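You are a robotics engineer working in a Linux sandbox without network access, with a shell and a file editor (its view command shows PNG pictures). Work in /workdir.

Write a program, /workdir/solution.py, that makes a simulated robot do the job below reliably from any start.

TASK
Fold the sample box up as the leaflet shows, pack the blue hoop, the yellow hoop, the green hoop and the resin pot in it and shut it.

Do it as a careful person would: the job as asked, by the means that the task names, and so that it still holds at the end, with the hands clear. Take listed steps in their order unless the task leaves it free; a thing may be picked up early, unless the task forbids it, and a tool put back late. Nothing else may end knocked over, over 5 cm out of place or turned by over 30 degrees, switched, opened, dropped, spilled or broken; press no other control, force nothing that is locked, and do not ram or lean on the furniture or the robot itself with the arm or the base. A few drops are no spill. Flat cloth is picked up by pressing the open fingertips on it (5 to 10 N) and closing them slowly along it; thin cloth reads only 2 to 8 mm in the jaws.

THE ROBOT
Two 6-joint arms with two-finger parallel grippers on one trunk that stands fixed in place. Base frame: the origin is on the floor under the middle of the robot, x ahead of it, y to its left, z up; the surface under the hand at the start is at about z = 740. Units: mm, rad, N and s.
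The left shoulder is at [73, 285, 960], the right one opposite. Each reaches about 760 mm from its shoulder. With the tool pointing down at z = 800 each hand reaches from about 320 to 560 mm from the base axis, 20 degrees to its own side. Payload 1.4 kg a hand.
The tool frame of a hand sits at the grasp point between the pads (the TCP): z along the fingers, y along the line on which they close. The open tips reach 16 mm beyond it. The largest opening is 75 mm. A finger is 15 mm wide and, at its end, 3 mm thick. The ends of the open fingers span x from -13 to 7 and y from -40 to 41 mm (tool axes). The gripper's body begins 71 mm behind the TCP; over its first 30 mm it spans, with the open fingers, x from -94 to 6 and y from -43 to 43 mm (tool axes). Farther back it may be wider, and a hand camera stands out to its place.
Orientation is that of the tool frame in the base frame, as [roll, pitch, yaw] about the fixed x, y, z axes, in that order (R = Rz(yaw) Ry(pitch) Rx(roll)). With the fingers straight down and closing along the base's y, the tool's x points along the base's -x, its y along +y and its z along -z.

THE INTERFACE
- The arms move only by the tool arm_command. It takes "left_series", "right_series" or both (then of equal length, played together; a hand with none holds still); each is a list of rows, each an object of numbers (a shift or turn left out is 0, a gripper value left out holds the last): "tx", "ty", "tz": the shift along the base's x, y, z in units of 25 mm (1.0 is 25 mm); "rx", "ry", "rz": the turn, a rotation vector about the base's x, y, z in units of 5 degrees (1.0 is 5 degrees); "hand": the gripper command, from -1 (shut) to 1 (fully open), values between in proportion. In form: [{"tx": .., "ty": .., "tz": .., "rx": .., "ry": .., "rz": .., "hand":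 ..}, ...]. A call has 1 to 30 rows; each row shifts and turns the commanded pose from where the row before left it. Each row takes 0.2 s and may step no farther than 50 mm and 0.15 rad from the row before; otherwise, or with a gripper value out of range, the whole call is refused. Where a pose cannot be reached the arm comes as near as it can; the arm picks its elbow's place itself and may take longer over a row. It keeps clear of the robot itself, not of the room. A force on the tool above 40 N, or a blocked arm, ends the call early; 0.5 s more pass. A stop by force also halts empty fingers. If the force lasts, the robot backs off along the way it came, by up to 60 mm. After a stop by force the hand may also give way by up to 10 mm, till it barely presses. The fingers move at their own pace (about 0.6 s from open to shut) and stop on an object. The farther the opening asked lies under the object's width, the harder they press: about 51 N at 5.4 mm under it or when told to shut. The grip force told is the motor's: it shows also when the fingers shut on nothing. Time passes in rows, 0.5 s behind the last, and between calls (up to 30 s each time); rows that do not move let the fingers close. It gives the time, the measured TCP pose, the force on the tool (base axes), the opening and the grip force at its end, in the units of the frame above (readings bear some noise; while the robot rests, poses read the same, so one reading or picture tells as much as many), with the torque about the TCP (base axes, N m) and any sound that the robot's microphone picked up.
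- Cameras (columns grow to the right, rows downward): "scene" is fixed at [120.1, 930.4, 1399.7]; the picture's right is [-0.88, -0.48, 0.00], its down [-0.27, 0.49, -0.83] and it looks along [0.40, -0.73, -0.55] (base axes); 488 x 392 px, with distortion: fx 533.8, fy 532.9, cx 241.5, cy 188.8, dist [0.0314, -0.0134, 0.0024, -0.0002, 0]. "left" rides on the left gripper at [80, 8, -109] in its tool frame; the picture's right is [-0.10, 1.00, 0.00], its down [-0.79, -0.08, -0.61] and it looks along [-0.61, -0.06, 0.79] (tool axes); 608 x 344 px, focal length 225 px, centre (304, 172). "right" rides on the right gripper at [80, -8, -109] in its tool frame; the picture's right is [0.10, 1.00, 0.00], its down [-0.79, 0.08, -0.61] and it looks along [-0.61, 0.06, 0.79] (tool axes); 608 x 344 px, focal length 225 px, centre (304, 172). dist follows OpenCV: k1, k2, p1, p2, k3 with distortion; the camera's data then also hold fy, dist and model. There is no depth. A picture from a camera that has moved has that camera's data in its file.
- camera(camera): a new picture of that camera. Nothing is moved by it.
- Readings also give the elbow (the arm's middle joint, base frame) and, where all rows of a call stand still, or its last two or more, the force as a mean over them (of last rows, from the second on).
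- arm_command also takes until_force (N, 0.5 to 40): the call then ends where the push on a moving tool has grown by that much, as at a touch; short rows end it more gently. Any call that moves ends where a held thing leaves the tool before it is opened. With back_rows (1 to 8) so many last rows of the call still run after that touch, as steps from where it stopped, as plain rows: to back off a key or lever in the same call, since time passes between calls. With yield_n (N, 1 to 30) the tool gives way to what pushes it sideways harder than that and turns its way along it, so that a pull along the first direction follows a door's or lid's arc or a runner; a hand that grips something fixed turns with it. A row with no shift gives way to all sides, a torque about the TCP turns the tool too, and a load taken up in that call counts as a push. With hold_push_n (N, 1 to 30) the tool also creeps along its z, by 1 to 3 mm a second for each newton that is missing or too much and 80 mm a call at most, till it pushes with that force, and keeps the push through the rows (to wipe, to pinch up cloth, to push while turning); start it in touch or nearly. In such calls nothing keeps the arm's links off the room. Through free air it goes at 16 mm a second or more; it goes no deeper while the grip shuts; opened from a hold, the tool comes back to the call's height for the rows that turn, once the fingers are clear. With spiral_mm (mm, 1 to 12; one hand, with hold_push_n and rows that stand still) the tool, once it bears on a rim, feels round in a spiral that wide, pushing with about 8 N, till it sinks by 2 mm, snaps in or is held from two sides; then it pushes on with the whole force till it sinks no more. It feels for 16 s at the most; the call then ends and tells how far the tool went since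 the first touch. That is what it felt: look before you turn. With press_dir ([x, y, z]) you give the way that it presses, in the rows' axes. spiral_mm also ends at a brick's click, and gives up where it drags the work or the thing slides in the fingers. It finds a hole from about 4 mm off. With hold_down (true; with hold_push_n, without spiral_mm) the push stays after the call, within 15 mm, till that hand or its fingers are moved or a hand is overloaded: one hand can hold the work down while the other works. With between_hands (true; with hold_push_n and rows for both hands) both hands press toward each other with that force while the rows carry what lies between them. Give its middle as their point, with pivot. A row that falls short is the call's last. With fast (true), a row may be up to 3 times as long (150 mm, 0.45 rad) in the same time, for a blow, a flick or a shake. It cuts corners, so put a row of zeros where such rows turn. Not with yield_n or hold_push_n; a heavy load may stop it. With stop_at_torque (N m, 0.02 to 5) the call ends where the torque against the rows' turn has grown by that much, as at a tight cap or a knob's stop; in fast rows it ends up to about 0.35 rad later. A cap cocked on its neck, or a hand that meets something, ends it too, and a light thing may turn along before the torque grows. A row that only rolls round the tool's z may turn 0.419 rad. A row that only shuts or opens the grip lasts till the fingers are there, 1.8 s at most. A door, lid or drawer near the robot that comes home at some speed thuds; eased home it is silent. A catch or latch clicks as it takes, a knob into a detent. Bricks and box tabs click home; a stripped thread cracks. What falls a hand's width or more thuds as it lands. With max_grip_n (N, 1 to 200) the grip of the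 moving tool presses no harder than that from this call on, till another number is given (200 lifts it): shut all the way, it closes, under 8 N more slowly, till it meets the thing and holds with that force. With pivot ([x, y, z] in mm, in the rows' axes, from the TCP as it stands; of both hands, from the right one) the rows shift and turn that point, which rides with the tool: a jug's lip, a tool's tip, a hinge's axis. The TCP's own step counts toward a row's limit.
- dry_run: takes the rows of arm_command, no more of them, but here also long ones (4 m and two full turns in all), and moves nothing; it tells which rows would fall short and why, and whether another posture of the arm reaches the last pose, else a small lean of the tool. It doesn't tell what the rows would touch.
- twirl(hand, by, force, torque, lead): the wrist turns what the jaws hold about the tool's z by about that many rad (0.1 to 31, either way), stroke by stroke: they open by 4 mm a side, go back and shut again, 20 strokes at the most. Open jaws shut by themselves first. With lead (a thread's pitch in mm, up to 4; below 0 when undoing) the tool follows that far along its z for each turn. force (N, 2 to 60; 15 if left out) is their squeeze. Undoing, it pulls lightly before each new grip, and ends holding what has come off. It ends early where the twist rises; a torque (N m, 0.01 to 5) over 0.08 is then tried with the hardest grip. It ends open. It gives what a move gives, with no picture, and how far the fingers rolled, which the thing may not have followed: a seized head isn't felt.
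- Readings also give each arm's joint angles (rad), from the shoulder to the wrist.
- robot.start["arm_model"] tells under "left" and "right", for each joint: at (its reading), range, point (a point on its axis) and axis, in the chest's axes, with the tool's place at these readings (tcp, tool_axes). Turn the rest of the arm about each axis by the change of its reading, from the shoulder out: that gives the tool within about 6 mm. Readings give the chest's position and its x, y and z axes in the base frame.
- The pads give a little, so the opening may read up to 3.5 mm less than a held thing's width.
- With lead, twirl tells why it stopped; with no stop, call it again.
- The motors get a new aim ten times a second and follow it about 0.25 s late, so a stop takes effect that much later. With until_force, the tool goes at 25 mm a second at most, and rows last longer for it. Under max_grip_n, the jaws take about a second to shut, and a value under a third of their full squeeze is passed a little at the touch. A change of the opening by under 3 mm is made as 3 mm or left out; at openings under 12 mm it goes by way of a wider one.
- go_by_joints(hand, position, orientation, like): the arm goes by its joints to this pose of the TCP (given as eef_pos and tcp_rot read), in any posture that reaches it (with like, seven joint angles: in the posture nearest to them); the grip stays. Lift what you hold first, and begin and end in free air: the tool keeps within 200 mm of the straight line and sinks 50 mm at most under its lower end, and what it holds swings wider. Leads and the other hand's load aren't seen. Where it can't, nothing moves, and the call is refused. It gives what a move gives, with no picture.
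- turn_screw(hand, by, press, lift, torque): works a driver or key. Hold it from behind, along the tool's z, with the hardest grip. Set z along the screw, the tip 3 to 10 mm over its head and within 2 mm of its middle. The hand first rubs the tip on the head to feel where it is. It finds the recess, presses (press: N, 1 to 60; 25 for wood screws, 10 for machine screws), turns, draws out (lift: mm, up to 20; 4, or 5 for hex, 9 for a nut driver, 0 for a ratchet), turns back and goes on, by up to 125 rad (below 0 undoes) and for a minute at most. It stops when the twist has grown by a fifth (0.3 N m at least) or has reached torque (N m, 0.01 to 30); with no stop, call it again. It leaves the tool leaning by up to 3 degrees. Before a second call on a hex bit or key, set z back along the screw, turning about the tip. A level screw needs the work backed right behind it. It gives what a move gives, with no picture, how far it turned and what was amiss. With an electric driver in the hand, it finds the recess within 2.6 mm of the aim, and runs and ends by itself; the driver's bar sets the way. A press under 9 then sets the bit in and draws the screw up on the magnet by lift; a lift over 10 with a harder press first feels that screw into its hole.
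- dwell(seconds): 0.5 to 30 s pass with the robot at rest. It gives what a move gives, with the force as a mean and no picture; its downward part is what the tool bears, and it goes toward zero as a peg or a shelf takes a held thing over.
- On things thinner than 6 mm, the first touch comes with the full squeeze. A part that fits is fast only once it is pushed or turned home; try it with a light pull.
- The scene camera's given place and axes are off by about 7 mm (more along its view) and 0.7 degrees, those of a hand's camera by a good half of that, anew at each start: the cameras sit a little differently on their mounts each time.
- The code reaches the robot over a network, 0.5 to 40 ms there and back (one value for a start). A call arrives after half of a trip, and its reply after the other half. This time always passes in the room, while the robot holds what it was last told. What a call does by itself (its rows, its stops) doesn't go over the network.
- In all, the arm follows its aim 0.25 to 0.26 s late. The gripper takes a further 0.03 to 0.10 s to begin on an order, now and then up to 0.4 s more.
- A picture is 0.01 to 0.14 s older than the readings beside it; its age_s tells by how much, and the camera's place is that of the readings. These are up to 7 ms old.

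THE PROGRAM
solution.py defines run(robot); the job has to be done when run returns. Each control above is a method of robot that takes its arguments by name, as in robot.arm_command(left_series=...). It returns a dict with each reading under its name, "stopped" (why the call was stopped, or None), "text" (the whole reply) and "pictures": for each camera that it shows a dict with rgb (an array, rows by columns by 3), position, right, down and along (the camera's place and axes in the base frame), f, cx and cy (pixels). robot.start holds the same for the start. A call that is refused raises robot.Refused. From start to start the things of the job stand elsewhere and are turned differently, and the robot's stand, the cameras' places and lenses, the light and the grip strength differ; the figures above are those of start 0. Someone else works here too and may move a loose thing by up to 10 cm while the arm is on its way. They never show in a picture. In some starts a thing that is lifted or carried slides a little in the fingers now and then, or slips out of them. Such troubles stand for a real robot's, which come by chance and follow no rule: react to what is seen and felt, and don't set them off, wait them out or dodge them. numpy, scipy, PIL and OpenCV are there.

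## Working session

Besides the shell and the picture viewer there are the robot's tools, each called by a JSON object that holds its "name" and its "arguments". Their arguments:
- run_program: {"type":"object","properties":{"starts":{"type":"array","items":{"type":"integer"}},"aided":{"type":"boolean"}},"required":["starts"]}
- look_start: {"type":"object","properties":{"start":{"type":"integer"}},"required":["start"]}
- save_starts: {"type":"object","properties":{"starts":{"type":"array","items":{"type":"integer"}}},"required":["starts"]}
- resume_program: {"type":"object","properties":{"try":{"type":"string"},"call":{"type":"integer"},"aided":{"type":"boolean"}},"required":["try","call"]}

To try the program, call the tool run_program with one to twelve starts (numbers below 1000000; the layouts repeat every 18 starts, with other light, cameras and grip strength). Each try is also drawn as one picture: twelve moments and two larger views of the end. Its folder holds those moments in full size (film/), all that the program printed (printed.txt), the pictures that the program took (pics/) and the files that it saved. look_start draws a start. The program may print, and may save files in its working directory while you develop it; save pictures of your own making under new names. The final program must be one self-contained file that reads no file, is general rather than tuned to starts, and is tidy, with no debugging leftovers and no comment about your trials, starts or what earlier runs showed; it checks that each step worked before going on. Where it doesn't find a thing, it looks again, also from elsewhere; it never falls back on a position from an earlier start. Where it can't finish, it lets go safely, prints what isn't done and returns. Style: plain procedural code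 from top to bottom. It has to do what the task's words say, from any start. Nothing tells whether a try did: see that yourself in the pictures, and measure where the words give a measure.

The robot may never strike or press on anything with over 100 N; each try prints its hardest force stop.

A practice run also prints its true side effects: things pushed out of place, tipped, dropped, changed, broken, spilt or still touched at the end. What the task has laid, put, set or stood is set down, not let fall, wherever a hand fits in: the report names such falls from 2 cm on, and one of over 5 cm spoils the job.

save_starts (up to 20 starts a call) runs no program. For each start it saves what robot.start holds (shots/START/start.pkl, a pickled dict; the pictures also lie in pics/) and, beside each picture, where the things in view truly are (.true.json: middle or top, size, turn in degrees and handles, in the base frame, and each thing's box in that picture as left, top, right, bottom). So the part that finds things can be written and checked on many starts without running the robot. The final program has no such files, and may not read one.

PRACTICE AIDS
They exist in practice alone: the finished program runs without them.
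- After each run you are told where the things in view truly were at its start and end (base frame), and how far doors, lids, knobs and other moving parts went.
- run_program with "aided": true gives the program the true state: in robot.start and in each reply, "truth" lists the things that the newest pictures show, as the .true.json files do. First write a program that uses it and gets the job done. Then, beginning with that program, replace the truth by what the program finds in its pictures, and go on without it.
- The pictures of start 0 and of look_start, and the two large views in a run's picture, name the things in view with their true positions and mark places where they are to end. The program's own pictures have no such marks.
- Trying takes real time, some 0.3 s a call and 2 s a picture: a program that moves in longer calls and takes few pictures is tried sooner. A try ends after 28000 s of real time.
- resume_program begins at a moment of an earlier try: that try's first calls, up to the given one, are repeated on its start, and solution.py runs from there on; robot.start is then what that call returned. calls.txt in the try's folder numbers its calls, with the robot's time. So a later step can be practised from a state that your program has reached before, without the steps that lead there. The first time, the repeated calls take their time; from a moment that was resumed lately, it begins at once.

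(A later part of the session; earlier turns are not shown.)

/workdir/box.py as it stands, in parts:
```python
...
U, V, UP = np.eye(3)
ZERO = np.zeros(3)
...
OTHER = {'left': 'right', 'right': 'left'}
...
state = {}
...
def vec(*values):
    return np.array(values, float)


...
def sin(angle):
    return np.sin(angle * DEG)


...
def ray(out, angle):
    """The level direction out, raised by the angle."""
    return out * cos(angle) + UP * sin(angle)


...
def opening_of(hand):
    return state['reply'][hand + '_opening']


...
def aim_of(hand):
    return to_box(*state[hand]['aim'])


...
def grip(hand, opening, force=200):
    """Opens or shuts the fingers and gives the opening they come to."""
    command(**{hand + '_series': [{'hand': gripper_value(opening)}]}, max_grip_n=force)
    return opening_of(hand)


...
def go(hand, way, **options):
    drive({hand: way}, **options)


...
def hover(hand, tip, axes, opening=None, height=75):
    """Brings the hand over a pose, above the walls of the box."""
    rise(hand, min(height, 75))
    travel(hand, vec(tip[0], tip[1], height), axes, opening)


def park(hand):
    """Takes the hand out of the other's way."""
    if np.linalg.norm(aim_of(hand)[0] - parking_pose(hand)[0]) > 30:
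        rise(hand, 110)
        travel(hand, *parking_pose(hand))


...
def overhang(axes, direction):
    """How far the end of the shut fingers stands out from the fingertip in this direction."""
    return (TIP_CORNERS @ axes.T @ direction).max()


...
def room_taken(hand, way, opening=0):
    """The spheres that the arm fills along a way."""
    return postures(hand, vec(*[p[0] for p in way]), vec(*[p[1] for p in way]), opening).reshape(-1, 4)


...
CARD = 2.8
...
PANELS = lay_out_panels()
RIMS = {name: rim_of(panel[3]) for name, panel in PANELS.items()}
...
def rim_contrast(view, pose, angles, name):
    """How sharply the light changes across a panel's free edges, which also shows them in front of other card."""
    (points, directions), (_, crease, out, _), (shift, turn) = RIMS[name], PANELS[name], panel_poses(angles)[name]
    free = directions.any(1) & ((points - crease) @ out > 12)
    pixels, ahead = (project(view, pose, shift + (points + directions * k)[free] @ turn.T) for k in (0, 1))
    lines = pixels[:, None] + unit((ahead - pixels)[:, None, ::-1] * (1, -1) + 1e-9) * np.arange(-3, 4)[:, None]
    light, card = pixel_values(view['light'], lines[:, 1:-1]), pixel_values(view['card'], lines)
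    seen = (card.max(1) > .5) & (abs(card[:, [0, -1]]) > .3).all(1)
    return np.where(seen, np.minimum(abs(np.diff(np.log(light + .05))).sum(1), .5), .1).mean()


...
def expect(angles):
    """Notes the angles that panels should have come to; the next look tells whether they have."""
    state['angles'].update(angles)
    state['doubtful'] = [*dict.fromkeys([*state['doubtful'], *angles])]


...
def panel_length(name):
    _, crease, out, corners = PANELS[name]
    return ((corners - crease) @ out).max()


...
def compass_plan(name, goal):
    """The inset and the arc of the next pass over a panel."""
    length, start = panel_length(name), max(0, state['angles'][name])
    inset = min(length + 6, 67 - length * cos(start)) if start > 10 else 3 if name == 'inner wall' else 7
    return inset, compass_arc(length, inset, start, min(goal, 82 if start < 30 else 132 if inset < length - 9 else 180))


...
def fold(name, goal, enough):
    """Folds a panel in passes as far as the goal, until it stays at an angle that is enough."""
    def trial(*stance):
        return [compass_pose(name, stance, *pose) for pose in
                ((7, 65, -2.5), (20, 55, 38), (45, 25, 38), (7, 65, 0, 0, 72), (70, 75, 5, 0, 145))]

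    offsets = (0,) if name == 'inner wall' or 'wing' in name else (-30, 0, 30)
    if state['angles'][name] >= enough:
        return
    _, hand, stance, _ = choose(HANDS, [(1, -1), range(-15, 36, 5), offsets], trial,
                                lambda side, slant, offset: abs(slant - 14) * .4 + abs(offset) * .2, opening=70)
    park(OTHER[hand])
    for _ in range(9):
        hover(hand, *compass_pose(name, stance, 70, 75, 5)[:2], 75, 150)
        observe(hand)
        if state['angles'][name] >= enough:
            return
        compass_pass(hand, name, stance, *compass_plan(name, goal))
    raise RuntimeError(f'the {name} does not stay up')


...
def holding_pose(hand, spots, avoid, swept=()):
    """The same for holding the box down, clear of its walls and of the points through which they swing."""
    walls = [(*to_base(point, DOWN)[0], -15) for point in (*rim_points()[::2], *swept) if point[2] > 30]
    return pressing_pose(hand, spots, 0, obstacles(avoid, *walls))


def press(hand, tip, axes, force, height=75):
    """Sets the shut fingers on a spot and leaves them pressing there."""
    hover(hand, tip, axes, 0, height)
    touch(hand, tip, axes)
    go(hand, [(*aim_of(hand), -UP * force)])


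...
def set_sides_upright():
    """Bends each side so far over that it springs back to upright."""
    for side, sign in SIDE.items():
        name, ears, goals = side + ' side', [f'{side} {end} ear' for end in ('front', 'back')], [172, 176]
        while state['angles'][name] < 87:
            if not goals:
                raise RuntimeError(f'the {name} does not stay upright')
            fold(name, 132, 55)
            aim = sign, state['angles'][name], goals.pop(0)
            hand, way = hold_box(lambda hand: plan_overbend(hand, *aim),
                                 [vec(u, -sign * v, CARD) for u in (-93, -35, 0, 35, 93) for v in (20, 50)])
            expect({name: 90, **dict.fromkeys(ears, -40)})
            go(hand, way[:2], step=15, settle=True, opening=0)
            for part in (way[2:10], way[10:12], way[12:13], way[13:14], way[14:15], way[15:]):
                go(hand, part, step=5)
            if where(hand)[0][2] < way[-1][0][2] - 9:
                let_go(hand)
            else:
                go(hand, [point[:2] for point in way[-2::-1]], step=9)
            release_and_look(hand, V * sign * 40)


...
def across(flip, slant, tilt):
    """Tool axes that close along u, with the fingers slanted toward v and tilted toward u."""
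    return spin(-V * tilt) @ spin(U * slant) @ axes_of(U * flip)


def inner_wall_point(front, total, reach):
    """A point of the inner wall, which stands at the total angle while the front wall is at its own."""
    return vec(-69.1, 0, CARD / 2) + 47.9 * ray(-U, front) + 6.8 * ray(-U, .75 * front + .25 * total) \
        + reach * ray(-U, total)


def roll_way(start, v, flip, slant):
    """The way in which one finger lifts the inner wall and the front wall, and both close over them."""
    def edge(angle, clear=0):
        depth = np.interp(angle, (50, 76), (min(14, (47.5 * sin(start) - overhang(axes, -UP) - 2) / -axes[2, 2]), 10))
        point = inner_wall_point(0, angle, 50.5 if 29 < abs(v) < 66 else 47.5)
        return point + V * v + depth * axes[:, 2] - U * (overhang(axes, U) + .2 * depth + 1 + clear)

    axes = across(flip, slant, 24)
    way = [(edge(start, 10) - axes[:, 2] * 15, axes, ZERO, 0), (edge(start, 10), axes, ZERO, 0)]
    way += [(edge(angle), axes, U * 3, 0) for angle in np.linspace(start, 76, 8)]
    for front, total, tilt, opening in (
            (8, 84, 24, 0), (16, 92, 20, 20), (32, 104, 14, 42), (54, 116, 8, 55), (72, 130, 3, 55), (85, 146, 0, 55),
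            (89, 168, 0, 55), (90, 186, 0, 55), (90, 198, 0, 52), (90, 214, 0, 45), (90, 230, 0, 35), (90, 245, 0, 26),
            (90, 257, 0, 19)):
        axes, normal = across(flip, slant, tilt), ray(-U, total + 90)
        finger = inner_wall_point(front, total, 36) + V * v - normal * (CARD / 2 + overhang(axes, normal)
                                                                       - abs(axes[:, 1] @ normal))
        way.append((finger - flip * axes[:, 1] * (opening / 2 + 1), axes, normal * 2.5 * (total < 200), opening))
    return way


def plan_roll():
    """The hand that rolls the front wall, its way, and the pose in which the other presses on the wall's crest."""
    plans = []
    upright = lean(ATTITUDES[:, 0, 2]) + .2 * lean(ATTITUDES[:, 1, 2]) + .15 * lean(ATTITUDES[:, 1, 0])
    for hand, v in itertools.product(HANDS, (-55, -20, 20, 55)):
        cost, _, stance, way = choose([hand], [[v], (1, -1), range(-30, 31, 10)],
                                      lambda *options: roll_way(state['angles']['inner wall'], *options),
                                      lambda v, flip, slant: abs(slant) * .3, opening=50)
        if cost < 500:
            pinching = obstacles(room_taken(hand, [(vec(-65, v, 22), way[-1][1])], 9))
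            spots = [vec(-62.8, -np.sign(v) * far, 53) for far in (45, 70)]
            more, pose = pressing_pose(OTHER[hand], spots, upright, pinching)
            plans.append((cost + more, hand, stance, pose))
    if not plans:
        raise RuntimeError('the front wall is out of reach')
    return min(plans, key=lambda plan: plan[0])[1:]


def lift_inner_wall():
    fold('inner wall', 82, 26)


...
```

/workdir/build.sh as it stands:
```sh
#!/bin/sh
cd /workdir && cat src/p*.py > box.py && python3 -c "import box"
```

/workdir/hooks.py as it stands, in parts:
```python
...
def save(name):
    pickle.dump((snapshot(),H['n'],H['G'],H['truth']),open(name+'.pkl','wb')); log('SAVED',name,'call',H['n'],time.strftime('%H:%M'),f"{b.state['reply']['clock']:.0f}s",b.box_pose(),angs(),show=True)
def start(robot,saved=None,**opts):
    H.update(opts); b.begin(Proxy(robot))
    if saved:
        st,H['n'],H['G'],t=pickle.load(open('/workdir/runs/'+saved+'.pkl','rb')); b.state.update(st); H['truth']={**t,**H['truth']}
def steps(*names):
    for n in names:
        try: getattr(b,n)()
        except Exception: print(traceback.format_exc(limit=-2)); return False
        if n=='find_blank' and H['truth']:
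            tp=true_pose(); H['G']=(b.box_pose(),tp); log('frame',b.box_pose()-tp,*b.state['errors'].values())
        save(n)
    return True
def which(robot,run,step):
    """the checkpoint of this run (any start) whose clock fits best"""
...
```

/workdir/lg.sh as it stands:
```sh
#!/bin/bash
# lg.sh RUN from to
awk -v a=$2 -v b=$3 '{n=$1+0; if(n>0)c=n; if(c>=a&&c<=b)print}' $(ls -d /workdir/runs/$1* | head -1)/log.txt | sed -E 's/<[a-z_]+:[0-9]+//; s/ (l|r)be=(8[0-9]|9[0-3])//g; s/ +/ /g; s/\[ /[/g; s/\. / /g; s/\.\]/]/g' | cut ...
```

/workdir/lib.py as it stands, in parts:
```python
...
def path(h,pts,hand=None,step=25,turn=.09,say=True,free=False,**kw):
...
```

```bash
cd /workdir && for s in 1 16; do grep -h "set_sides_upright:1084" runs/073_start$s/log.txt | sed -E 's/<[a-z_]+:[0-9]+//; s/ +/ /g; s/\[ /[/g; s/\. / /g; s/\.\]/]/g' | cut -c1-170; done; grep CHOOSE runs/075*/log.txt; grep -h "CHOOSE plan_over" runs/073_start3/log.txt; cut -c1-200 runs/037*/printed.txt | head -30; ls runs/075*/film
```

```text
160 272s set_sides_upright:1084 L 15 [0 66.7 36.3] e [1.4 -2.5 -1.4] F [2 2 1] o0.0 g34 r [-1 -4 26] | ls=130 rs=64 
161 274s set_sides_upright:1084 L 6 [-0 55.2 26.5] e [-0 -0.7 -0.8] F [-0 8 18] o0.0 g34 r [-2 -5 27] | lbe=-21 lfe=-21 ls=145 rs=64 
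162 275s set_sides_upright:1084 L 4 [-0 49.8 17.7] e [-0.7 -0.6 -2.9] F [-1 6 24] o0.0 g34 r [-3 -4 26] | lbe=-79 lfe=-79 ls=161 rs=64 
176 318s set_sides_upright:1084 l [-5 1 20] R 19 [-0 -67.2 36.6] e [1.3 12.7 2.6] F [-2 -2 0] o0.0 g33 | lbe=-38 lfe=-38 ls=86 rs=65 
177 320s set_sides_upright:1084 l [-3 0 20] R 6 [-0 -55.3 26.7] e [0.7 23.4 -7 ] F [0 1 0] o0.0 g33 | lbe=-38 lfe=-38 ls=86 rs=65 
178 322s set_sides_upright:1084 l [-4 -0 20] R 4 [-0 -49.8 17.7] e [-0.1 17.3 -14.7] F [-1 -4 0] o0.0 g34 | lbe=-38 lfe=-38 ls=86 rs=65 
193 368s set_sides_upright:1084 l [-2 -0 19] R 19 [-0 -68.5 37.3] e [4.2 14 3.3] F [-2 -3 0] o0.0 g34 | lbe=-38 lfe=-38 ls=86 rs=65 
194 370s set_sides_upright:1084 l [-2 -0 18] R 7 [-0 -54.4 25.4] e [2.6 24.2 -8.7] F [-0 -0 0] o0.0 g33 | lbe=-38 lfe=-38 ls=86 rs=65 
195 371s set_sides_upright:1084 l [-0 0 16] R 4 [-0 -48.5 14.3] e [2.6 15.5 -13.4] F [2 2 9] o0.0 g33 | lbe=-38 lfe=-38 ls=86 rs=65 
210 418s set_sides_upright:1084 l [-2 0 18] R 19 [0 -66.5 36.2] e [2 13.7 1.9] F [-1 -3 0] o0.0 g33 | lbe=-38 lfe=-38 ls=86 rs=65 
211 419s set_sides_upright:1084 l [-1 1 18] R 6 [0 -52.6 22.9] e [1.9 22.3 -12.9] F [-0 -2 1] o0.0 g34 | lbe=-38 lfe=-38 ls=86 rs=65 
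212 421s set_sides_upright:1084 l [-1 0 17] R 4 [0 -47.5 10.7] e [0.7 12.1 -11.1] F [-1 0 10] o0.0 g33 | lbe=-38 lfe=-38 ls=86 rs=65 
172 282s set_sides_upright:1084 L 19 [-0 67.3 36.7] e [0.9 0.1 -2.3] F [3 3 1] o0.0 g43 r [-2 -3 26] | ls=125 rs=64 
173 283s set_sides_upright:1084 L 6 [-0 55.4 26.7] e [-1.1 -1 -2.7] F [-0 6 18] o0.0 g42 r [-1 -2 25] | lbe=-17 lfe=-17 ls=144 rs=64 
174 285s set_sides_upright:1084 L 4 [-0 49.8 17.7] e [-1.8 -1 -4.9] F [-0 4 21] o0.0 g44 r [-1 -3 26] | lbe=-76 lfe=-76 ls=161 rs=64 
188 328s set_sides_upright:1084 l [-4 1 26] R 19 [0 -67.1 36.5] e [3.4 3.6 1.8] F [-1 -5 2] o0.0 g39 | lbe=-37 lfe=-37 ls=85 rs=125 
189 329s set_sides_upright:1084 l [-4 1 26] R 6 [0 -55.3 26.6] e [2.6 3.3 0.7] F [2 -6 12] o0.0 g39 | lbe=-37 lfe=-37 ls=85 rbe=-15 rfe=-15 rs=143 
190 330s set_sides_upright:1084 l [-6 2 27] R 4 [-0 -49.8 17.7] e [2.1 2.4 -1.1] F [0 -4 18] o0.0 g39 | lbe=-37 lfe=-37 ls=85 rbe=-60 rfe=-60 rs=156 
CHOOSE plan_overbend:1141<<lambda>:1155 0 left (1, 10)
CHOOSE plan_overbend:1141<<lambda>:1155 1171 right (1, 25)
CHOOSE plan_overbend:1069<<lambda>:1079 0 left (1, 10)
CHOOSE plan_overbend:1069<<lambda>:1079 1171 right (1, 25)
CHOOSE plan_overbend:1069<<lambda>:1079 0 left (-1, 10)
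CHOOSE plan_overbend:1069<<lambda>:1079 14 right (-1, 35)
sweep r cost 4 m 0.53 gap 65 z [ 8. 24.] cam 178
hold [-20.   50.    2.8] l cost 0 m 0.68 gap 38 z [14. -5.] cam 160
74 r aim [ -0.  -60.5  26.4] err [-0.6  3.9  2.8] F [-1.7 -4.1  6.4] o 0.0 39.7  | lbe=-1 lfe=-1 ls=68 rbe=-4 rfe=-4 rs=137 403 51 741 -82 0
75 r aim [ -0.  -56.4  21.2] err [-1.1  2.4  4.1] F [-0.1 -5.6 10.6] o 0.0 39.3  | lbe=-1 lfe=-1 ls=68 rbe=-16 rfe=-16 rs=143 403 51 741 -82 0
76 r aim [ -0.  -53.4  15.6] err [-1.2  1.6  5.6] F [-1.1 -7.  14.9] o 0.0 39.2  | lbe=-1 lfe=-1 ls=68 rbe=-31 rfe=-31 rs=148 403 51 741 -82 0
77 r aim [  0.  -51.5  10. ] err [-1.3  2.7  4.6] F [-1.2 -5.1 13.8] o 0.0 38.9  | lbe=-1 lfe=-1 ls=68 rbe=-71 rfe=-71 rs=159 403 51 741 -82 0
78 r aim [  0.  -50.8   6.5] err [-1.2  2.3  6.5] F [-1.8 -7.1 19.2] o 0.0 39.8  | lbe=-1 lfe=-1 ls=68 rbe=-78 rfe=-78 rs=161 403 51 741 -82 0
| lbe=-1 lfe=-1 ls=68 rbe=-38 rfe=-38 rs=90 403 51 741 -82 0
sweep l cost 4 m 0.76 gap 65 z [  8. -24.] cam -178
hold [-20.  -50.    2.8] r cost 0 m 0.43 gap 52 z [ 11. -10.] cam 140
92 l aim [ 0.  53.4 15.6] err [0.6 2.9 4.2] F [-1.3 10.8 22.8] o 0.0 39.5  | lbe=-31 lfe=-31 ls=149 rbe=-38 rfe=-38 rs=90 402 52 741 -82 0
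| lbe=-19 lfe=-19 ls=79 rbe=-38 rfe=-38 rs=90 402 52 741 -82 0
SAVED sides call 97
00_0s.png
01_23s.png
02_46s.png
03_66s.png
04_86s.png
05_104s.png
06_117s.png
07_137s.png
08_164s.png
09_194s.png
10_230s.png
11_267s.png
```

```bash
cd /workdir && for r in 041 042 043; do echo "== $r"; cut -c1-200 runs/${r}*/printed.txt | sed -E 's/ +/ /g; s/ (l|r)be=[0-9]+//g; s/\[ /[/g' | grep -E "wt|wall top" | cut -c1-150 | head -30; done
```

```text
== 041
lifted 64.8 46.2 roll -44.0 None | iw=1 lfe=85 ls=80 rfe=93 rs=92 wt=9 378 70 741 -17 0
262 l aim [-133.6 -3.9 16.6] err [4.4 3.2 -8.2] F [-1.1 0.8 19.4] o 45.6 0.1 | iw=1 lfe=85 ls=80 rfe=87 rs=91 wt=9 378 70 742 -17 0
263 l aim [-138.5 -3.9 18.1] err [-1.6 3.3 -6. ] F [-1.8 1.2 24.1] o 72.8 0.0 | iw=1 lfe=85 ls=80 rfe=87 rs=91 wt=9 378 70 742 -17 0
| iw=1 lfe=85 ls=80 rfe=87 rs=91 wt=9 379 73 742 -17 0
274 r aim [-135.2 0. 41.6] err [-18.6 -3.5 -7. ] F [-12.8 -1.8 5.6] o 0.0 39.5 | iw=16 lfe=85 ls=80 rfe=87 rs=91 wt=31 379 73 741 -17 0
275 r aim [-110.7 0. 71.5] err [-2.3 -3.8 -2.9] F [-3.8 0.2 0.5] o 54.8 0.1 | fw=39 iw=15 lfe=85 ls=80 rfe=87 rs=90 wt=69 379 73 741 -17 0
276 r aim [-63.6 0. 68.2] err [-1.8 -3.5 -2. ] F [-3.2 1.4 2.5] o 54.8 0.0 | fw=78 iw=14 lfe=96 ls=80 rfe=89 rs=90 wt=70 379 73 741 -17 0
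277 r aim [-55.6 0. 59.5] err [-0.1 -3.3 -1.4] F [-3.2 0.9 2.6] o 55.0 0.0 | fw=88 iw=15 lfe=109 ls=83 rfe=90 rs=90 wt=71 379 73 741 -17 0
278 r aim [-53.4 0. 44.7] err [1.4 -3.6 -0.9] F [-1.7 0.5 6.2] o 52.0 0.0 | fw=90 iw=16 lfe=110 ls=92 rfe=90 rs=90 wt=85 379 73 741 -17 0
279 r aim [-55. 0. 35.4] err [5.5 -2.8 6.2] F [-0.2 -2.5 17.7] o 44.8 0.0 | fw=90 iw=19 lfe=109 ls=92 rfe=90 rs=90 wt=84 379 73 741 -17 0
280 r aim [-57.5 -0. 27.3] err [5.8 -2.8 9.8] F [-1.4 -2.1 19. ] o 36.8 9.2 | fw=91 iw=45 lfe=106 ls=92 rfe=93 rs=90 wt=69 379 73 741 -17 0
281 r aim [-63.2 -0. 18. ] err [2.8 -3.1 4.2] F [0.8 -0.4 10.7] o 20.2 10.7 | fw=90 iw=60 lfe=90 ls=90 rfe=90 rs=90 wt=97 379 73 741 -17 0
| fw=90 iw=60 lfe=90 ls=90 rfe=90 rs=90 wt=97 379 73 741 -17 0
285 r aim [-63.2 -0. 12. ] err [2.5 -1.9 8.3] F [-3. -0.5 18.9] o 20.0 10.2 | fw=90 iw=60 lfe=90 ls=90 rfe=90 rs=90 wt=97 379 73 741 -17 0
| fw=51 iw=32 lfe=86 ls=80 rfe=87 rs=90 wt=55 379 73 741 -17 0
== 042
284 r aim [-63.2 -0. 26. ] err [2. -3. -2.2] F [-1. 1.3 -5.1] o 20.0 11.1 | fw=90 iw=60 lfe=90 ls=90 rfe=90 rs=90 wt=97 379 73 742 -17 0
15 20.0 10.3 | fw=90 iw=61 lfe=90 ls=90 rfe=90 rs=90 wt=97 379 73 742 -17 0
25 18.8 24.0 | bw=1 fw=89 iw=64 lfe=90 ls=90 rfe=90 rs=90 wt=95 379 73 742 -17 1
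35 18.6 29.6 | bw=1 fw=89 iw=66 lfe=90 ls=90 rfe=90 rs=90 wt=94 379 73 742 -17 1
50 18.0 51.4 | bw=1 fw=90 iw=70 lfe=90 ls=89 rfe=90 rs=90 wt=91 379 73 742 -17 1
290 r aim [-63.2 -0. 26. ] err [1.6 -3.3 -0.1] F [2.2 -1.2 0.9] o 36.2 0.6 | fw=88 iw=58 lfe=89 ls=89 rfe=90 rs=90 wt=87 379 73 741 -17 0
| fw=51 iw=37 lfe=86 ls=80 rfe=87 rs=90 wt=54 379 73 741 -17 0
== 043
lifted 51.6 47.8 want 50.4 roll -32.2 None | iw=21 lfe=86 ls=80 rfe=87 rs=87 wt=16 373 66 742 -16 0
lifted 48.2 47.2 want 46.1 roll -32.7 None | iw=30 lfe=86 ls=80 rfe=87 rs=87 wt=15 373 66 742 -16 0
lifted 47.6 46.2 want 44.9 roll -32.9 None | iw=36 lfe=86 ls=80 rfe=87 rs=87 wt=13 373 65 742 -16 0
| iw=14 lfe=85 ls=80 rfe=87 rs=87 wt=3 375 74 742 -16 0
284 r aim [-135.7 0. 40.6] err [-5.2 -4.7 -2.2] F [-6.4 1. 3.2] o 0.0 38.8 | iw=52 lfe=85 ls=80 rfe=87 rs=87 wt=17 375 74 741 -16 0
285 r aim [-111.7 0. 71.2] err [-0.6 -5.1 -1.4] F [-3. 0.2 0.7] o 54.8 0.0 | fw=46 iw=66 lfe=85 ls=80 rfe=87 rs=87 wt=16 375 74 741 -16 0
286 r aim [-64.6 0. 68.5] err [-0.8 -4.9 -2.2] F [-2.7 1.4 2.1] o 55.0 0.0 | fw=84 iw=67 lfe=88 ls=80 rfe=89 rs=87 wt=16 375 74 741 -16 0
287 r aim [-56.6 0. 60.1] err [-1.9 -4.3 -1.3] F [-1.7 -0.2 2.6] o 55.0 0.2 | fw=90 iw=72 lfe=92 ls=80 rfe=90 rs=87 wt=17 375 74 741 -16 0
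288 r aim [-54.6 -0. 45.6] err [-3.5 -4.3 0.3] F [-1.3 -0.4 7.4] o 51.8 0.0 | fw=91 iw=92 lfe=92 ls=81 rfe=90 rs=87 wt=16 375 74 741 -16 0
289 r aim [-56.3 0. 36.5] err [-0.1 -4. 3.7] F [-1.4 -2.8 13.8] o 44.4 0.0 | fw=91 iw=100 lfe=92 ls=82 rfe=92 rs=86 wt=17 375 74 741 -16 0
290 r aim [-58.9 -0. 28.7] err [5.7 -4.1 5.3] F [-0.9 -0.9 12.3] o 35.4 0.1 | fw=91 iw=104 lfe=91 ls=83 rfe=91 rs=86 wt=20 375 74 741 -16 0
291 r aim [-64.7 -0. 19.8] err [5.7 -3.7 12. ] F [-1.8 -0.5 19.3] o 24.0 42.8 | fw=90 iw=116 lfe=90 ls=84 rfe=90 rs=86 wt=22 375 74 741 -16 0
21.8 | fw=90 iw=116 lfe=90 ls=85 rfe=90 rs=86 wt=31 375 74 741 -16 0
19.2 | fw=90 iw=118 lfe=90 ls=86 rfe=90 rs=87 wt=36 375 74 741 -16 0
13.2 | fw=90 iw=124 lfe=90 ls=87 rfe=90 rs=87 wt=43 375 74 741 -16 0
```

```bash
cd /workdir
python3 - <<'E'
def rep(a,b):
    global s
    assert s.count(a)==1,(s.count(a),a)
    s=s.replace(a,b)
s=open('src/p4.py').read()
rep("[172, 176]","[161, 163, 165]")
rep("while state['angles'][name] < 87:","while state['angles'][name] < 78:")
rep("for part in (way[2:10], way[10:12], way[12:13], way[13:14], way[14:15], way[15:]):","for part in (way[2:11], way[11:]):")
rep("expect({name: 90, **dict.fromkeys(ears, -40)})","expect({name: 85, **dict.fromkeys(ears, -36)})")
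rep("for u in (-93, -35, 0, 35, 93) for v in (20, 50)","for u in (-35, 0, 35) for v in (0, 25, 50)")
open('src/p4.py','w').write(s)
s=open('src/p3.py').read()
rep('''    _, crease, out, corners = PANELS[name]
    return ((corners - crease) @ out).max()''','''    _, crease, out, corners = PANELS[name]
    return ((corners - crease) @ out).max() + (panel_length('inner wall') if name == 'wall top' else 0)''')
rep("if start > 10 else 3 if name == 'inner wall' else 7","if start > 10 else 7")
rep("name == 'inner wall' or 'wing' in name","name == 'wall top' or 'wing' in name")
open('src/p3.py','w').write(s)
s=open('src/p2.py').read()
rep('''    (points, directions), (_, crease, out, _), (shift, turn) = RIMS[name]''','''    name = name.replace('wall top', 'inner wall')
    (points, directions), (_, crease, out, _), (shift, turn) = RIMS[name]''')
open('src/p2.py','w').write(s)
s=open('src/p5.py').read()
rep(".75 * front + .25 * total",".15 * front + .85 * total")
rep("(47.5 * sin(start)","(54 * sin(start)")
rep("fold('inner wall', 82, 26)","fold('wall top', 75, 22)")
s=s.replace("state['angles']['inner wall']","state['angles']['wall top']")
open('src/p5.py','w').write(s)
E
./build.sh; cat > solution.py <<'E'
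import sys; sys.path.insert(0,'/workdir')
from hooks import *
from box import *
def run(robot):
    start(robot,saved=which(robot,'068','fold_ears'),cheat=True)
    steps('lift_inner_wall')
    hand, stance, crest = state['roll'] = plan_roll()
    helper, way = OTHER[hand], roll_way(state['angles']['wall top'], *stance)
    spots = [vec(u, -np.sign(stance[0]) * v, CARD) for u in (20, 40) for v in (20, 45)]
    swept = [inner_wall_point(90, total, 52) + V * v for total in range(120, 211, 15) for v in range(-84, 85, 12)]
    _, pose = holding_pose(helper, spots, room_taken(hand, way[1::3], 50), swept)
    hover(hand, *way[0][:2], 0)
    press(helper, *pose, 20)
    go(hand, way[:1], settle=True)
    go(hand, way[1:2], settle=True)
    go(hand, way[2:10], step=5)
    for p in way[10:-1]: go(hand, [p], step=5)
    save('rolled')
E
```

```text
(no output)
```

{"name": "resume_program", "arguments": {"try": "068_start0", "call": 263, "aided": true}}

```text
start 0: the program ran to its end; ended at 629 s after 61 calls; force stops 0; side effects: sample box is still touched; sample box inner is still touched; sample box left front ear is still touched; picture: runs/076_start0/film.png
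truly, at the start (base frame, mm): sample box middle [375.0, 17.0, 741.0], turned -80.0 degrees; blue hoop middle [428.0, -212.0, 758.0], turned 169.0 degrees; sample box inside top [377.0, 17.0, 743.0], turned -80.0 degrees; yellow hoop middle [350.0, -197.0, 758.0], turned 169.0 degrees; green hoop middle [413.0, -295.0, 758.0], turned 169.0 degrees; resin pot middle [334.0, -280.0, 759.0], turned 169.0 degrees; sample box front wall middle [283.0, 1.0, 741.0], turned to -0.0 degrees (shut 90.0, open 0.0); sample box wall top middle [256.0, -3.0, 741.0], turned to -0.0 degrees (shut 90.0, open 0.0); sample box inner wall middle [230.0, -8.0, 741.0], turned to -0.0 degrees (shut 90.0, open 0.0); sample box left front ear middle [263.0, 110.0, 741.0], turned to -0.0 degrees (shut 90.0, open 0.0); sample box right front ear middle [300.0, -108.0, 741.0], turned to -0.0 degrees (shut 90.0, open 0.0); sample board middle [381.0, -246.0, 744.0], turned 169.0 degrees; sample box left side middle [357.0, 126.0, 741.0], turned to 0.0 degrees (shut 90.0, open 0.0); sample box right side middle [394.0, -92.0, 741.0], turned to 0.0 degrees (shut 90.0, open 0.0); sample box back wall middle [467.0, 33.0, 741.0], turned to -0.0 degrees (shut 90.0, open 0.0); sample box left back ear middle [448.0, 141.0, 741.0], turned to 0.0 degrees (shut 90.0, open 0.0)
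truly, at the end (base frame, mm): sample box middle [406.0, 69.0, 741.0], turned -108.0 degrees; blue hoop middle [428.0, -216.0, 758.0], turned 171.0 degrees; sample box inside top [407.0, 69.0, 743.0], turned -108.0 degrees; yellow hoop middle [349.0, -202.0, 758.0], turned 171.0 degrees; green hoop middle [414.0, -298.0, 758.0], turned 171.0 degrees; resin pot middle [335.0, -285.0, 759.0], turned 171.0 degrees; sample box left front ear middle [370.0, 149.0, 772.0], turned to 105.7 degrees (shut 90.0, open 0.0); sample box right back ear middle [449.0, -13.0, 770.0], turned to 88.2 degrees (shut 90.0, open 0.0); sample box right side middle [378.0, -18.0, 765.0], turned to 78.8 degrees (shut 90.0, open 0.0); sample box inner wall middle [323.0, 96.0, 755.0], turned to 11.9 degrees (shut 90.0, open 0.0); sample box front wall middle [317.0, 97.0, 745.0], turned to 8.9 degrees (shut 90.0, open 0.0); sample box wall top middle [298.0, 104.0, 750.0], turned to 149.9 degrees (shut 90.0, open 0.0); sample box left side middle [434.0, 157.0, 765.0], turned to 75.9 degrees (shut 90.0, open 0.0); sample box right front ear middle [332.0, 26.0, 770.0], turned to 107.0 degrees (shut 90.0, open 0.0); sample box back wall middle [494.0, 41.0, 741.0], turned to 0.0 degrees (shut 90.0, open 0.0); sample box left back ear middle [491.0, 111.0, 771.0], turned to 83.8 degrees (shut 90.0, open 0.0)
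truly, parts that move: sample box front wall turns from 90 (shut) to 0 (open) degrees: -0 at the start, -0.1 to 65.6 on the way, 8.9 at the end; sample box wall top turns from 90 (shut) to 0 (open) degrees: -0 at the start, -0 to 149.9 on the way, 149.9 at the end; sample box inner wall turns from 90 (shut) to 0 (open) degrees: -0 at the start, -0.1 to 15 on the way, 11.9 at the end; sample box left front ear turns from 90 (shut) to 0 (open) degrees: -0 at the start, -17.3 to 169 on the way, 105.7 at the end; sample box right front ear turns from 90 (shut) to 0 (open) degrees: -0 at the start, -24.7 to 170.1 on the way, 107 at the end; sample box left side turns from 90 (shut) to 0 (open) degrees: 0 at the start, 0 to 144.7 on the way, 75.9 at the end; sample box right side turns from 90 (shut) to 0 (open) degrees: 0 at the start, 0 to 145.6 on the way, 78.8 at the end; sample box back wall turns from 90 (shut) to 0 (open) degrees: -0 at the start, -0 to 0.1 on the way, 0 at the end
resume (np.float64(4.92106603842663), '068_start0/fold_ears')
! 274 552s compass_pass:958<fold:985 stopped in row 5 (right hand): the held thing left the tool; the commanded pose is now the
SAVED lift_inner_wall call 304 03:23 598s [420.2  67.9 -18. ] iw=3 lbe=84 lfe=86 ls=80 rbe=88 rfe=90 rs=83 wt=24
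! 305 603s travel:317<hover:329 left hand out of reach, approached as far as the arm can: row 16 (row 16: the arm would meet the other arm; short by 7.0 mm and 0.035 rad) 
SAVED rolled call 324 03:24 629s [420.2  67.9 -18. ] fw=9 iw=12 lbe=84 lfe=106 ls=76 rbe=88 rfe=107 rs=79 wt=150
```

```bash
cd /workdir; ./lg.sh 076 264 330 200 | grep -E "LOOK|run:|SAVED" | head -50
```

```text
265 LOOK r observe:848 True 153 1.00 [415.2 69.6 -20.1] err [0.3 1.5 0.1] rfe=85/90
278 LOOK r observe:848 True 150 1.00 [414.9 69.3 -19.3] err [-1 0.2 -0.1] wt=9/9 rfe=85/90
291 LOOK r observe:848 True 148 1.00 [417.4 68.4 -18.4] err [0.5 -1.7 -0.2] wt=19/17 rfe=85/90
304 LOOK r observe:848 True 145 1.00 [420.2 67.9 -18 ] err [1.3 -1.2 0.2] wt=28/24 rfe=85/90
SAVED lift_inner_wall call 304 03:23 598s [420.2 67.9 -18 ] iw=3 lfe=86 ls=80 rfe=90 rs=83 wt=24
310 610s run:14 L 3 [-184.3 54.8 28.4] e [-9.7 -0.9 -3.6] F [0 -0 2] o0.0 g37 r [0 -4 27] | iw=3 lfe=86 ls=80 rfe=90 rs=83 wt=24 
311 611s run:15 L 1 [-178.3 57.4 14.9] e [3 2 0.6] F [1 1 0] o0.0 g38 r [1 -2 27] | iw=3 lfe=86 ls=80 rfe=90 rs=83 wt=24 
312 615s run:16 L 16 [-133.2 56.7 47.5] e [3.8 -1.5 1.4] F [-5 -0 1] o0.0 g37 r [2 -3 27] | fw=10 iw=12 lfe=86 ls=80 rfe=90 rs=83 wt=61 
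313 616s run:17 L 2 [-125.8 55 49.7] e [1.4 -1 -0.1] F [-4 1 2] o0.0 g37 r [0 -4 28] | fw=11 iw=12 lfe=86 ls=80 rfe=90 rs=83 wt=68 
314 617s run:17 L 1 [-127.9 55 53.6] e [4.7 -0.6 2 ] F [-4 1 0] o19.8 g0 r [0 -3 28] | fw=24 iw=12 lfe=86 ls=80 rfe=90 rs=83 wt=68 
315 618s run:17 L 3 [-124.5 55 63.8] e [8.4 -1.5 2.9] F [-3 0 0] o41.6 g0 r [1 -2 26] | fw=40 iw=11 lfe=86 ls=80 rfe=90 rs=83 wt=65 
316 620s run:17 L 4 [-110.1 55 76.2] e [8.8 -1.8 2.9] F [-2 -0 0] o55.2 g0 r [0 -2 27] | fw=54 iw=10 lfe=86 ls=80 rfe=90 rs=83 wt=63 
317 621s run:17 L 5 [-87.7 55 80.5] e [6.4 -2 2 ] F [-3 -0 1] o55.2 g0 r [0 -3 27] | fw=66 iw=10 lfe=86 ls=80 rfe=90 rs=83 wt=63 
318 622s run:17 L 4 [-68.4 55 76 ] e [3.8 -1.9 2.2] F [-2 -1 1] o55.4 g0 r [1 -3 27] | fw=43 iw=9 lfe=86 ls=80 rfe=90 rs=83 wt=59 
319 624s run:17 L 4 [-57.5 55 61.8] e [-0.1 -2.5 2.3] F [-2 -0 3] o55.4 g1 r [-0 -3 26] | fw=40 iw=12 lfe=86 ls=80 rfe=90 rs=83 wt=78 
320 625s run:17 L 3 [-54.8 55 48.7] e [-1 -3 1.9] F [-1 0 4] o55.4 g0 r [-1 -3 28] | fw=30 iw=12 lfe=86 ls=80 rfe=90 rs=83 wt=102 
321 626s run:17 L 2 [-54.3 55 40.2] e [-4.2 -2.7 1.1] F [-1 1 4] o52.4 g1 r [1 -3 27] | fw=22 iw=12 lfe=92 ls=81 rfe=92 rs=83 wt=114 
322 627s run:17 L 3 [-54.8 55 29.5] e [-4 -2.7 3.4] F [-2 0 5] o44.8 g0 r [1 -3 26] | fw=20 iw=12 lfe=102 ls=80 rfe=103 rs=82 wt=128 
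323 628s run:17 L 2 [-56.5 55 20.1] e [-4.6 -2.6 3.2] F [-1 1 5] o35.6 g1 r [1 -3 27] | fw=18 iw=12 lfe=115 ls=77 rfe=116 rs=79 wt=142 
324 629s run:17 L 2 [-60.5 55 13.2] e [-6.4 -3.9 3.7] F [-2 1 7] o26.4 g1 r [0 -3 27] | fw=9 iw=12 lfe=106 ls=76 rfe=107 rs=79 wt=150 
SAVED rolled call 324 03:24 629s [420.2 67.9 -18 ] fw=9 iw=12 lfe=106 ls=76 rfe=107 rs=79 wt=150
```

```bash
cd /workdir && python3 - <<'E'
s=open('src/p5.py').read()
a=s.index('def inner_wall_point('); b=s.index('def plan_roll(')
s=s[:a]+'''def inner_wall_point(front, total, reach):
    """A point of the inner wall, which stands at the total angle while the front wall is at its own."""
    return (vec(-69.1, 0, CARD / 2) + 47.9 * ray(-U, front) + 6.8 * ray(-U, min(total - 8, front + 75))
            + reach * ray(-U, total))


def roll_way(start, v, flip, slant):
    """The way in which one finger lifts the inner wall and the front wall, and both close over them."""
    def edge(front, total, clear=0):
        point = inner_wall_point(front, total, length) + V * v
        return point + depth * axes[:, 2] - U * (overhang(axes, U) + .2 * depth + 1 + clear)

    axes, length = across(flip, slant, 24), 50.5 if 29 < abs(v) < 66 else 47.5
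    depth = min(19, ((length + 6) * sin(start) - overhang(axes, -UP) - 2) / -axes[2, 2])
    way = [(edge(0, start, 10) - axes[:, 2] * 15, axes, ZERO, 0), (edge(0, start, 10), axes, ZERO, 0)]
    way += [(edge(np.interp(total, (start, 68, 80), (0, 10, 19)), total), axes, U * 2, 0)
            for total in np.linspace(start, 80, 8)]
    for front, total, tilt, opening in (
            (34, 95, 24, 20), (49, 110, 24, 40), (64, 125, 22, 55), (78, 140, 20, 55), (87, 153, 20, 55),
            (89, 168, 20, 55), (90, 185, 15, 48), (90, 198, 10, 41), (90, 214, 3, 36), (90, 230, -4, 31),
            (90, 245, -10, 26)):
        axes, normal = across(flip, slant, tilt), ray(-U, total + 90)
        finger = inner_wall_point(front, total, length - depth) + V * v
        finger -= normal * (CARD / 2 + overhang(axes, normal) - abs(axes[:, 1] @ normal))
        way.append((finger - flip * axes[:, 1] * (opening / 2 + 1), axes, normal * 1.5 * (total < 200), opening))
    return way


'''+s[b:]
s=s.replace("[(vec(-65, v, 22), way[-1][1])]","[(vec(-65, v, 22), across(*stance[1:], 0))]")
open('src/p5.py','w').write(s)
E
./build.sh; cat > solution.py <<'E'
import sys; sys.path.insert(0,'/workdir')
from hooks import *
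from box import *
def run(robot):
    start(robot,saved=which(robot,'076','lift_inner_wall'),cheat=True)
    hand, stance, crest = state['roll'] = plan_roll()
    helper, way = OTHER[hand], roll_way(state['angles']['wall top'], *stance)
    spots = [vec(u, -np.sign(stance[0]) * v, CARD) for u in (20, 40) for v in (20, 45)]
    swept = [inner_wall_point(90, total, 52) + V * v for total in range(120, 211, 15) for v in range(-84, 85, 12)]
    _, pose = holding_pose(helper, spots, room_taken(hand, way[1::3], 50), swept)
    park(helper)
    hover(hand, *way[0][:2], 0)
    press(helper, *pose, 18)
    go(hand, way[:1], settle=True)
    go(hand, way[1:2], settle=True)
    go(hand, way[2:7], step=5)
    go(hand, way[7:10], step=5)
    for p in way[10:]: go(hand, [p], step=5)
    grip(hand,0,12)
    save('rolled')
    tip,axes=aim_of(hand); C=vec(-70.5,tip[1],49)
    for t in (-6,-2,2):
        a=across(*stance[1:],t); go(hand,[(C+a[:,2]*(49-tip[2])+stance[1]*a[:,1]*opening_of(hand)/2,a)])
    grip(hand,0,25)
    save('squeezed')
E
```

```text
(no output)
```

{"name": "resume_program", "arguments": {"try": "076_start0", "call": 304, "aided": true}}

```text
start 0: the program ran to its end; ended at 639 s after 26 calls; force stops 0; side effects: sample box is still touched; sample box front is still touched; sample box inner is still touched; picture: runs/077_start0/film.png
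truly, at the start (base frame, mm): sample box middle [375.0, 17.0, 741.0], turned -80.0 degrees; blue hoop middle [428.0, -212.0, 758.0], turned 169.0 degrees; sample box inside top [377.0, 17.0, 743.0], turned -80.0 degrees; yellow hoop middle [350.0, -197.0, 758.0], turned 169.0 degrees; green hoop middle [413.0, -295.0, 758.0], turned 169.0 degrees; resin pot middle [334.0, -280.0, 759.0], turned 169.0 degrees; sample box front wall middle [283.0, 1.0, 741.0], turned to -0.0 degrees (shut 90.0, open 0.0); sample box wall top middle [256.0, -3.0, 741.0], turned to -0.0 degrees (shut 90.0, open 0.0); sample box inner wall middle [230.0, -8.0, 741.0], turned to -0.0 degrees (shut 90.0, open 0.0); sample box left front ear middle [263.0, 110.0, 741.0], turned to -0.0 degrees (shut 90.0, open 0.0); sample box right front ear middle [300.0, -108.0, 741.0], turned to -0.0 degrees (shut 90.0, open 0.0); sample board middle [381.0, -246.0, 744.0], turned 169.0 degrees; sample box left side middle [357.0, 126.0, 741.0], turned to 0.0 degrees (shut 90.0, open 0.0); sample box right side middle [394.0, -92.0, 741.0], turned to 0.0 degrees (shut 90.0, open 0.0); sample box back wall middle [467.0, 33.0, 741.0], turned to -0.0 degrees (shut 90.0, open 0.0); sample box left back ear middle [448.0, 141.0, 741.0], turned to 0.0 degrees (shut 90.0, open 0.0)
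truly, at the end (base frame, mm): sample box middle [405.0, 69.0, 741.0], turned -108.0 degrees; blue hoop middle [428.0, -216.0, 758.0], turned 171.0 degrees; sample box inside top [407.0, 68.0, 743.0], turned -108.0 degrees; yellow hoop middle [349.0, -202.0, 758.0], turned 171.0 degrees; green hoop middle [414.0, -298.0, 758.0], turned 171.0 degrees; resin pot middle [335.0, -285.0, 759.0], turned 171.0 degrees; sample box left front ear middle [361.0, 144.0, 766.0], turned to 89.8 degrees (shut 90.0, open 0.0); sample box wall top middle [343.0, 89.0, 791.0], turned to 62.6 degrees (shut 90.0, open 0.0); sample box right back ear middle [450.0, -9.0, 766.0], turned to 88.2 degrees (shut 90.0, open 0.0); sample box inner wall middle [346.0, 88.0, 769.0], turned to 117.0 degrees (shut 90.0, open 0.0); sample box front wall middle [340.0, 90.0, 766.0], turned to 90.3 degrees (shut 90.0, open 0.0); sample box right side middle [379.0, -14.0, 766.0], turned to 88.2 degrees (shut 90.0, open 0.0); sample box back wall middle [494.0, 40.0, 741.0], turned to 0.0 degrees (shut 90.0, open 0.0); sample box left side middle [432.0, 152.0, 766.0], turned to 88.2 degrees (shut 90.0, open 0.0); sample box left back ear middle [489.0, 105.0, 766.0], turned to 83.8 degrees (shut 90.0, open 0.0); sample box right front ear middle [325.0, 34.0, 766.0], turned to 89.8 degrees (shut 90.0, open 0.0)
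truly, parts that move: sample box front wall turns from 90 (shut) to 0 (open) degrees: -0 at the start, -0.1 to 91.4 on the way, 90.3 at the end; sample box wall top turns from 90 (shut) to 0 (open) degrees: -0 at the start, -0 to 71.5 on the way, 62.6 at the end; sample box inner wall turns from 90 (shut) to 0 (open) degrees: -0 at the start, -0.1 to 117 on the way, 117 at the end; sample box left front ear turns from 90 (shut) to 0 (open) degrees: -0 at the start, -0 to 104.4 on the way, 89.8 at the end; sample box right front ear turns from 90 (shut) to 0 (open) degrees: -0 at the start, -0 to 99.2 on the way, 89.8 at the end; sample box left side turns from 90 (shut) to 0 (open) degrees: 0 at the start, 0 to 88.3 on the way, 88.2 at the end; sample box right side turns from 90 (shut) to 0 (open) degrees: 0 at the start, 0 to 88.3 on the way, 88.2 at the end; sample box back wall turns from 90 (shut) to 0 (open) degrees: -0 at the start, -0 to -0 on the way, 0 at the end
resume (np.float64(7.1189805166596125), '076_start0/lift_inner_wall')
! 311 616s run:14 left hand out of reach, approached as far as the arm can: row 3 (row 3: the arm would meet the robot's body; short by 4.0 mm and 0.0 rad) 
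! 312 616s run:15 left hand out of reach, approached as far as the arm can: row 1 (row 1: the arm would meet the robot's body; short by 20.0 mm and 0.035 rad) 
SAVED rolled call 326 03:29 635s [420.2  67.9 -18. ] fw=91 iw=99 lbe=84 lfe=91 ls=88 rbe=88 rfe=91 rs=88 wt=71
SAVED squeezed call 330 03:29 639s [420.2  67.9 -18. ] fw=90 iw=117 lbe=84 lfe=90 ls=88 rbe=88 rfe=90 rs=88 wt=63
```

```bash
cd /workdir; ./lg.sh 077 305 350 200 | grep -E "LOOK|run:|SAVED|grip" | head -50
```

```text
311 616s run:14 L 3 [-183.5 55.7 23.5] e [-3.3 -1 2.1] F [1 -0 1] o0.0 g37 r [1 -1 22] | iw=3 lfe=86 ls=80 rfe=90 rs=83 wt=24 left hand out of reach, approached as far as the arm can: row 3 (row 3: th
312 616s run:15 L 1 [-177.4 58.3 10 ] e [-7.3 -3.4 15.9] F [1 0 -0] o0.0 g38 r [2 -2 23] | iw=3 lfe=86 ls=80 rfe=90 rs=83 wt=24 left hand out of reach, approached as far as the arm can: row 1 (row 1: 
313 620s run:16 L 13 [-147.4 58.3 38.3] e [-3.4 -2.2 -1.1] F [-4 0 1] o0.0 g37 r [1 -2 23] | iw=10 lfe=86 ls=80 rfe=90 rs=83 wt=50 
314 622s run:17 L 7 [-124.6 58.3 56.1] e [-4 -2.2 -0.7] F [-4 -1 -1] o0.0 g38 r [2 -2 24] | fw=13 iw=12 lfe=86 ls=80 rfe=90 rs=83 wt=59 
315 622s run:18 L 2 [-119.1 55 62.1] e [-5.2 -0.5 -2 ] F [-3 0 -2] o19.8 g0 r [1 -2 23] | fw=24 iw=13 lfe=86 ls=80 rfe=90 rs=83 wt=63 
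316 623s run:18 L 2 [-110 55 66.2] e [-5.8 0.5 -3 ] F [-3 1 2] o39.6 g0 r [2 -1 24] | fw=38 iw=12 lfe=86 ls=80 rfe=90 rs=83 wt=65 
317 625s run:18 L 3 [-97.4 55 67.1] e [-3.3 0.9 -1.2] F [-3 0 2] o55.2 g0 r [1 -2 24] | fw=59 iw=11 lfe=86 ls=80 rfe=90 rs=83 wt=61 
318 626s run:18 L 4 [-78.7 55 65.6] e [-1.5 1 -1.2] F [-2 2 1] o55.2 g0 r [2 -2 23] | fw=76 iw=11 lfe=86 ls=80 rfe=90 rs=83 wt=59 
319 627s run:18 L 3 [-65.8 55 59.7] e [-1.5 0.8 -0.2] F [-3 1 1] o55.4 g0 r [2 -2 25] | fw=87 iw=11 lfe=97 ls=80 rfe=92 rs=83 wt=58 
320 628s run:18 L 3 [-60 55 50.6] e [-0.5 1.3 0.2] F [-3 1 6] o55.2 g0 r [1 -1 22] | fw=91 iw=19 lfe=104 ls=82 rfe=99 rs=83 wt=58 
321 629s run:18 L 2 [-55.1 55 44.2] e [-1.6 0.2 1.2] F [-4 1 8] o47.6 g0 r [2 -1 23] | fw=91 iw=32 lfe=104 ls=85 rfe=98 rs=84 wt=60 
322 630s run:18 L 1 [-53 55 40] e [-2.5 0.9 1.4] F [-2 1 8] o40.8 g0 r [1 -2 24] | fw=91 iw=46 lfe=103 ls=87 rfe=97 rs=85 wt=58 
323 631s run:18 L 2 [-54 55 34.6] e [-2.3 0.3 2 ] F [-2 1 7] o35.6 g0 r [2 -1 24] | fw=91 iw=52 lfe=94 ls=87 rfe=94 rs=87 wt=66 
324 632s run:18 L 2 [-56.8 55 29.8] e [-2.6 0.6 3.5] F [-2 1 8] o31.2 g1 r [1 -2 22] | fw=91 iw=63 lfe=94 ls=87 rfe=94 rs=87 wt=69 
325 633s run:18 L 2 [-60.6 55 26 ] e [-4.3 -0.1 4.6] F [1 1 6] o26.8 g3 r [1 -1 25] | fw=89 iw=77 lfe=91 ls=88 rfe=91 rs=88 wt=72 
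326 635s grip:206 L 1 [-60.6 55 26 ] e [-8.7 -0.5 3.8] F [-1 0 5] o16.0 g11 r [1 -2 23] | fw=91 iw=99 lfe=91 ls=88 rfe=91 rs=88 wt=71 
SAVED rolled call 326 03:29 635s [420.2 67.9 -18 ] fw=91 iw=99 lfe=91 ls=88 rfe=91 rs=88 wt=71
327 636s run:23 L 1 [-64.9 59 25.7] e [-3.5 -2.8 3.9] F [-2 -1 4] o13.2 g8 r [1 -1 23] | fw=90 iw=103 lfe=91 ls=88 rfe=91 rs=88 wt=70 
328 637s run:23 L 1 [-64.7 59 26.2] e [-4.8 -3.3 3.4] F [-1 0 7] o9.2 g18 r [1 -2 24] | fw=90 iw=112 lfe=90 ls=88 rfe=90 rs=88 wt=68 
329 638s run:23 L 1 [-65.1 59 26.6] e [-4.2 -2.8 3.2] F [0 -1 8] o9.0 g17 r [2 -2 22] | fw=90 iw=115 lfe=90 ls=88 rfe=90 rs=88 wt=63 
330 639s grip:206 L 1 [-65.1 59 26.6] e [-4.2 -3.4 3.2] F [1 1 9] o8.6 g35 r [2 -2 23] | fw=90 iw=117 lfe=90 ls=88 rfe=90 rs=88 wt=63 
SAVED squeezed call 330 03:29 639s [420.2 67.9 -18 ] fw=90 iw=117 lfe=90 ls=88 rfe=90 rs=88 wt=63
```

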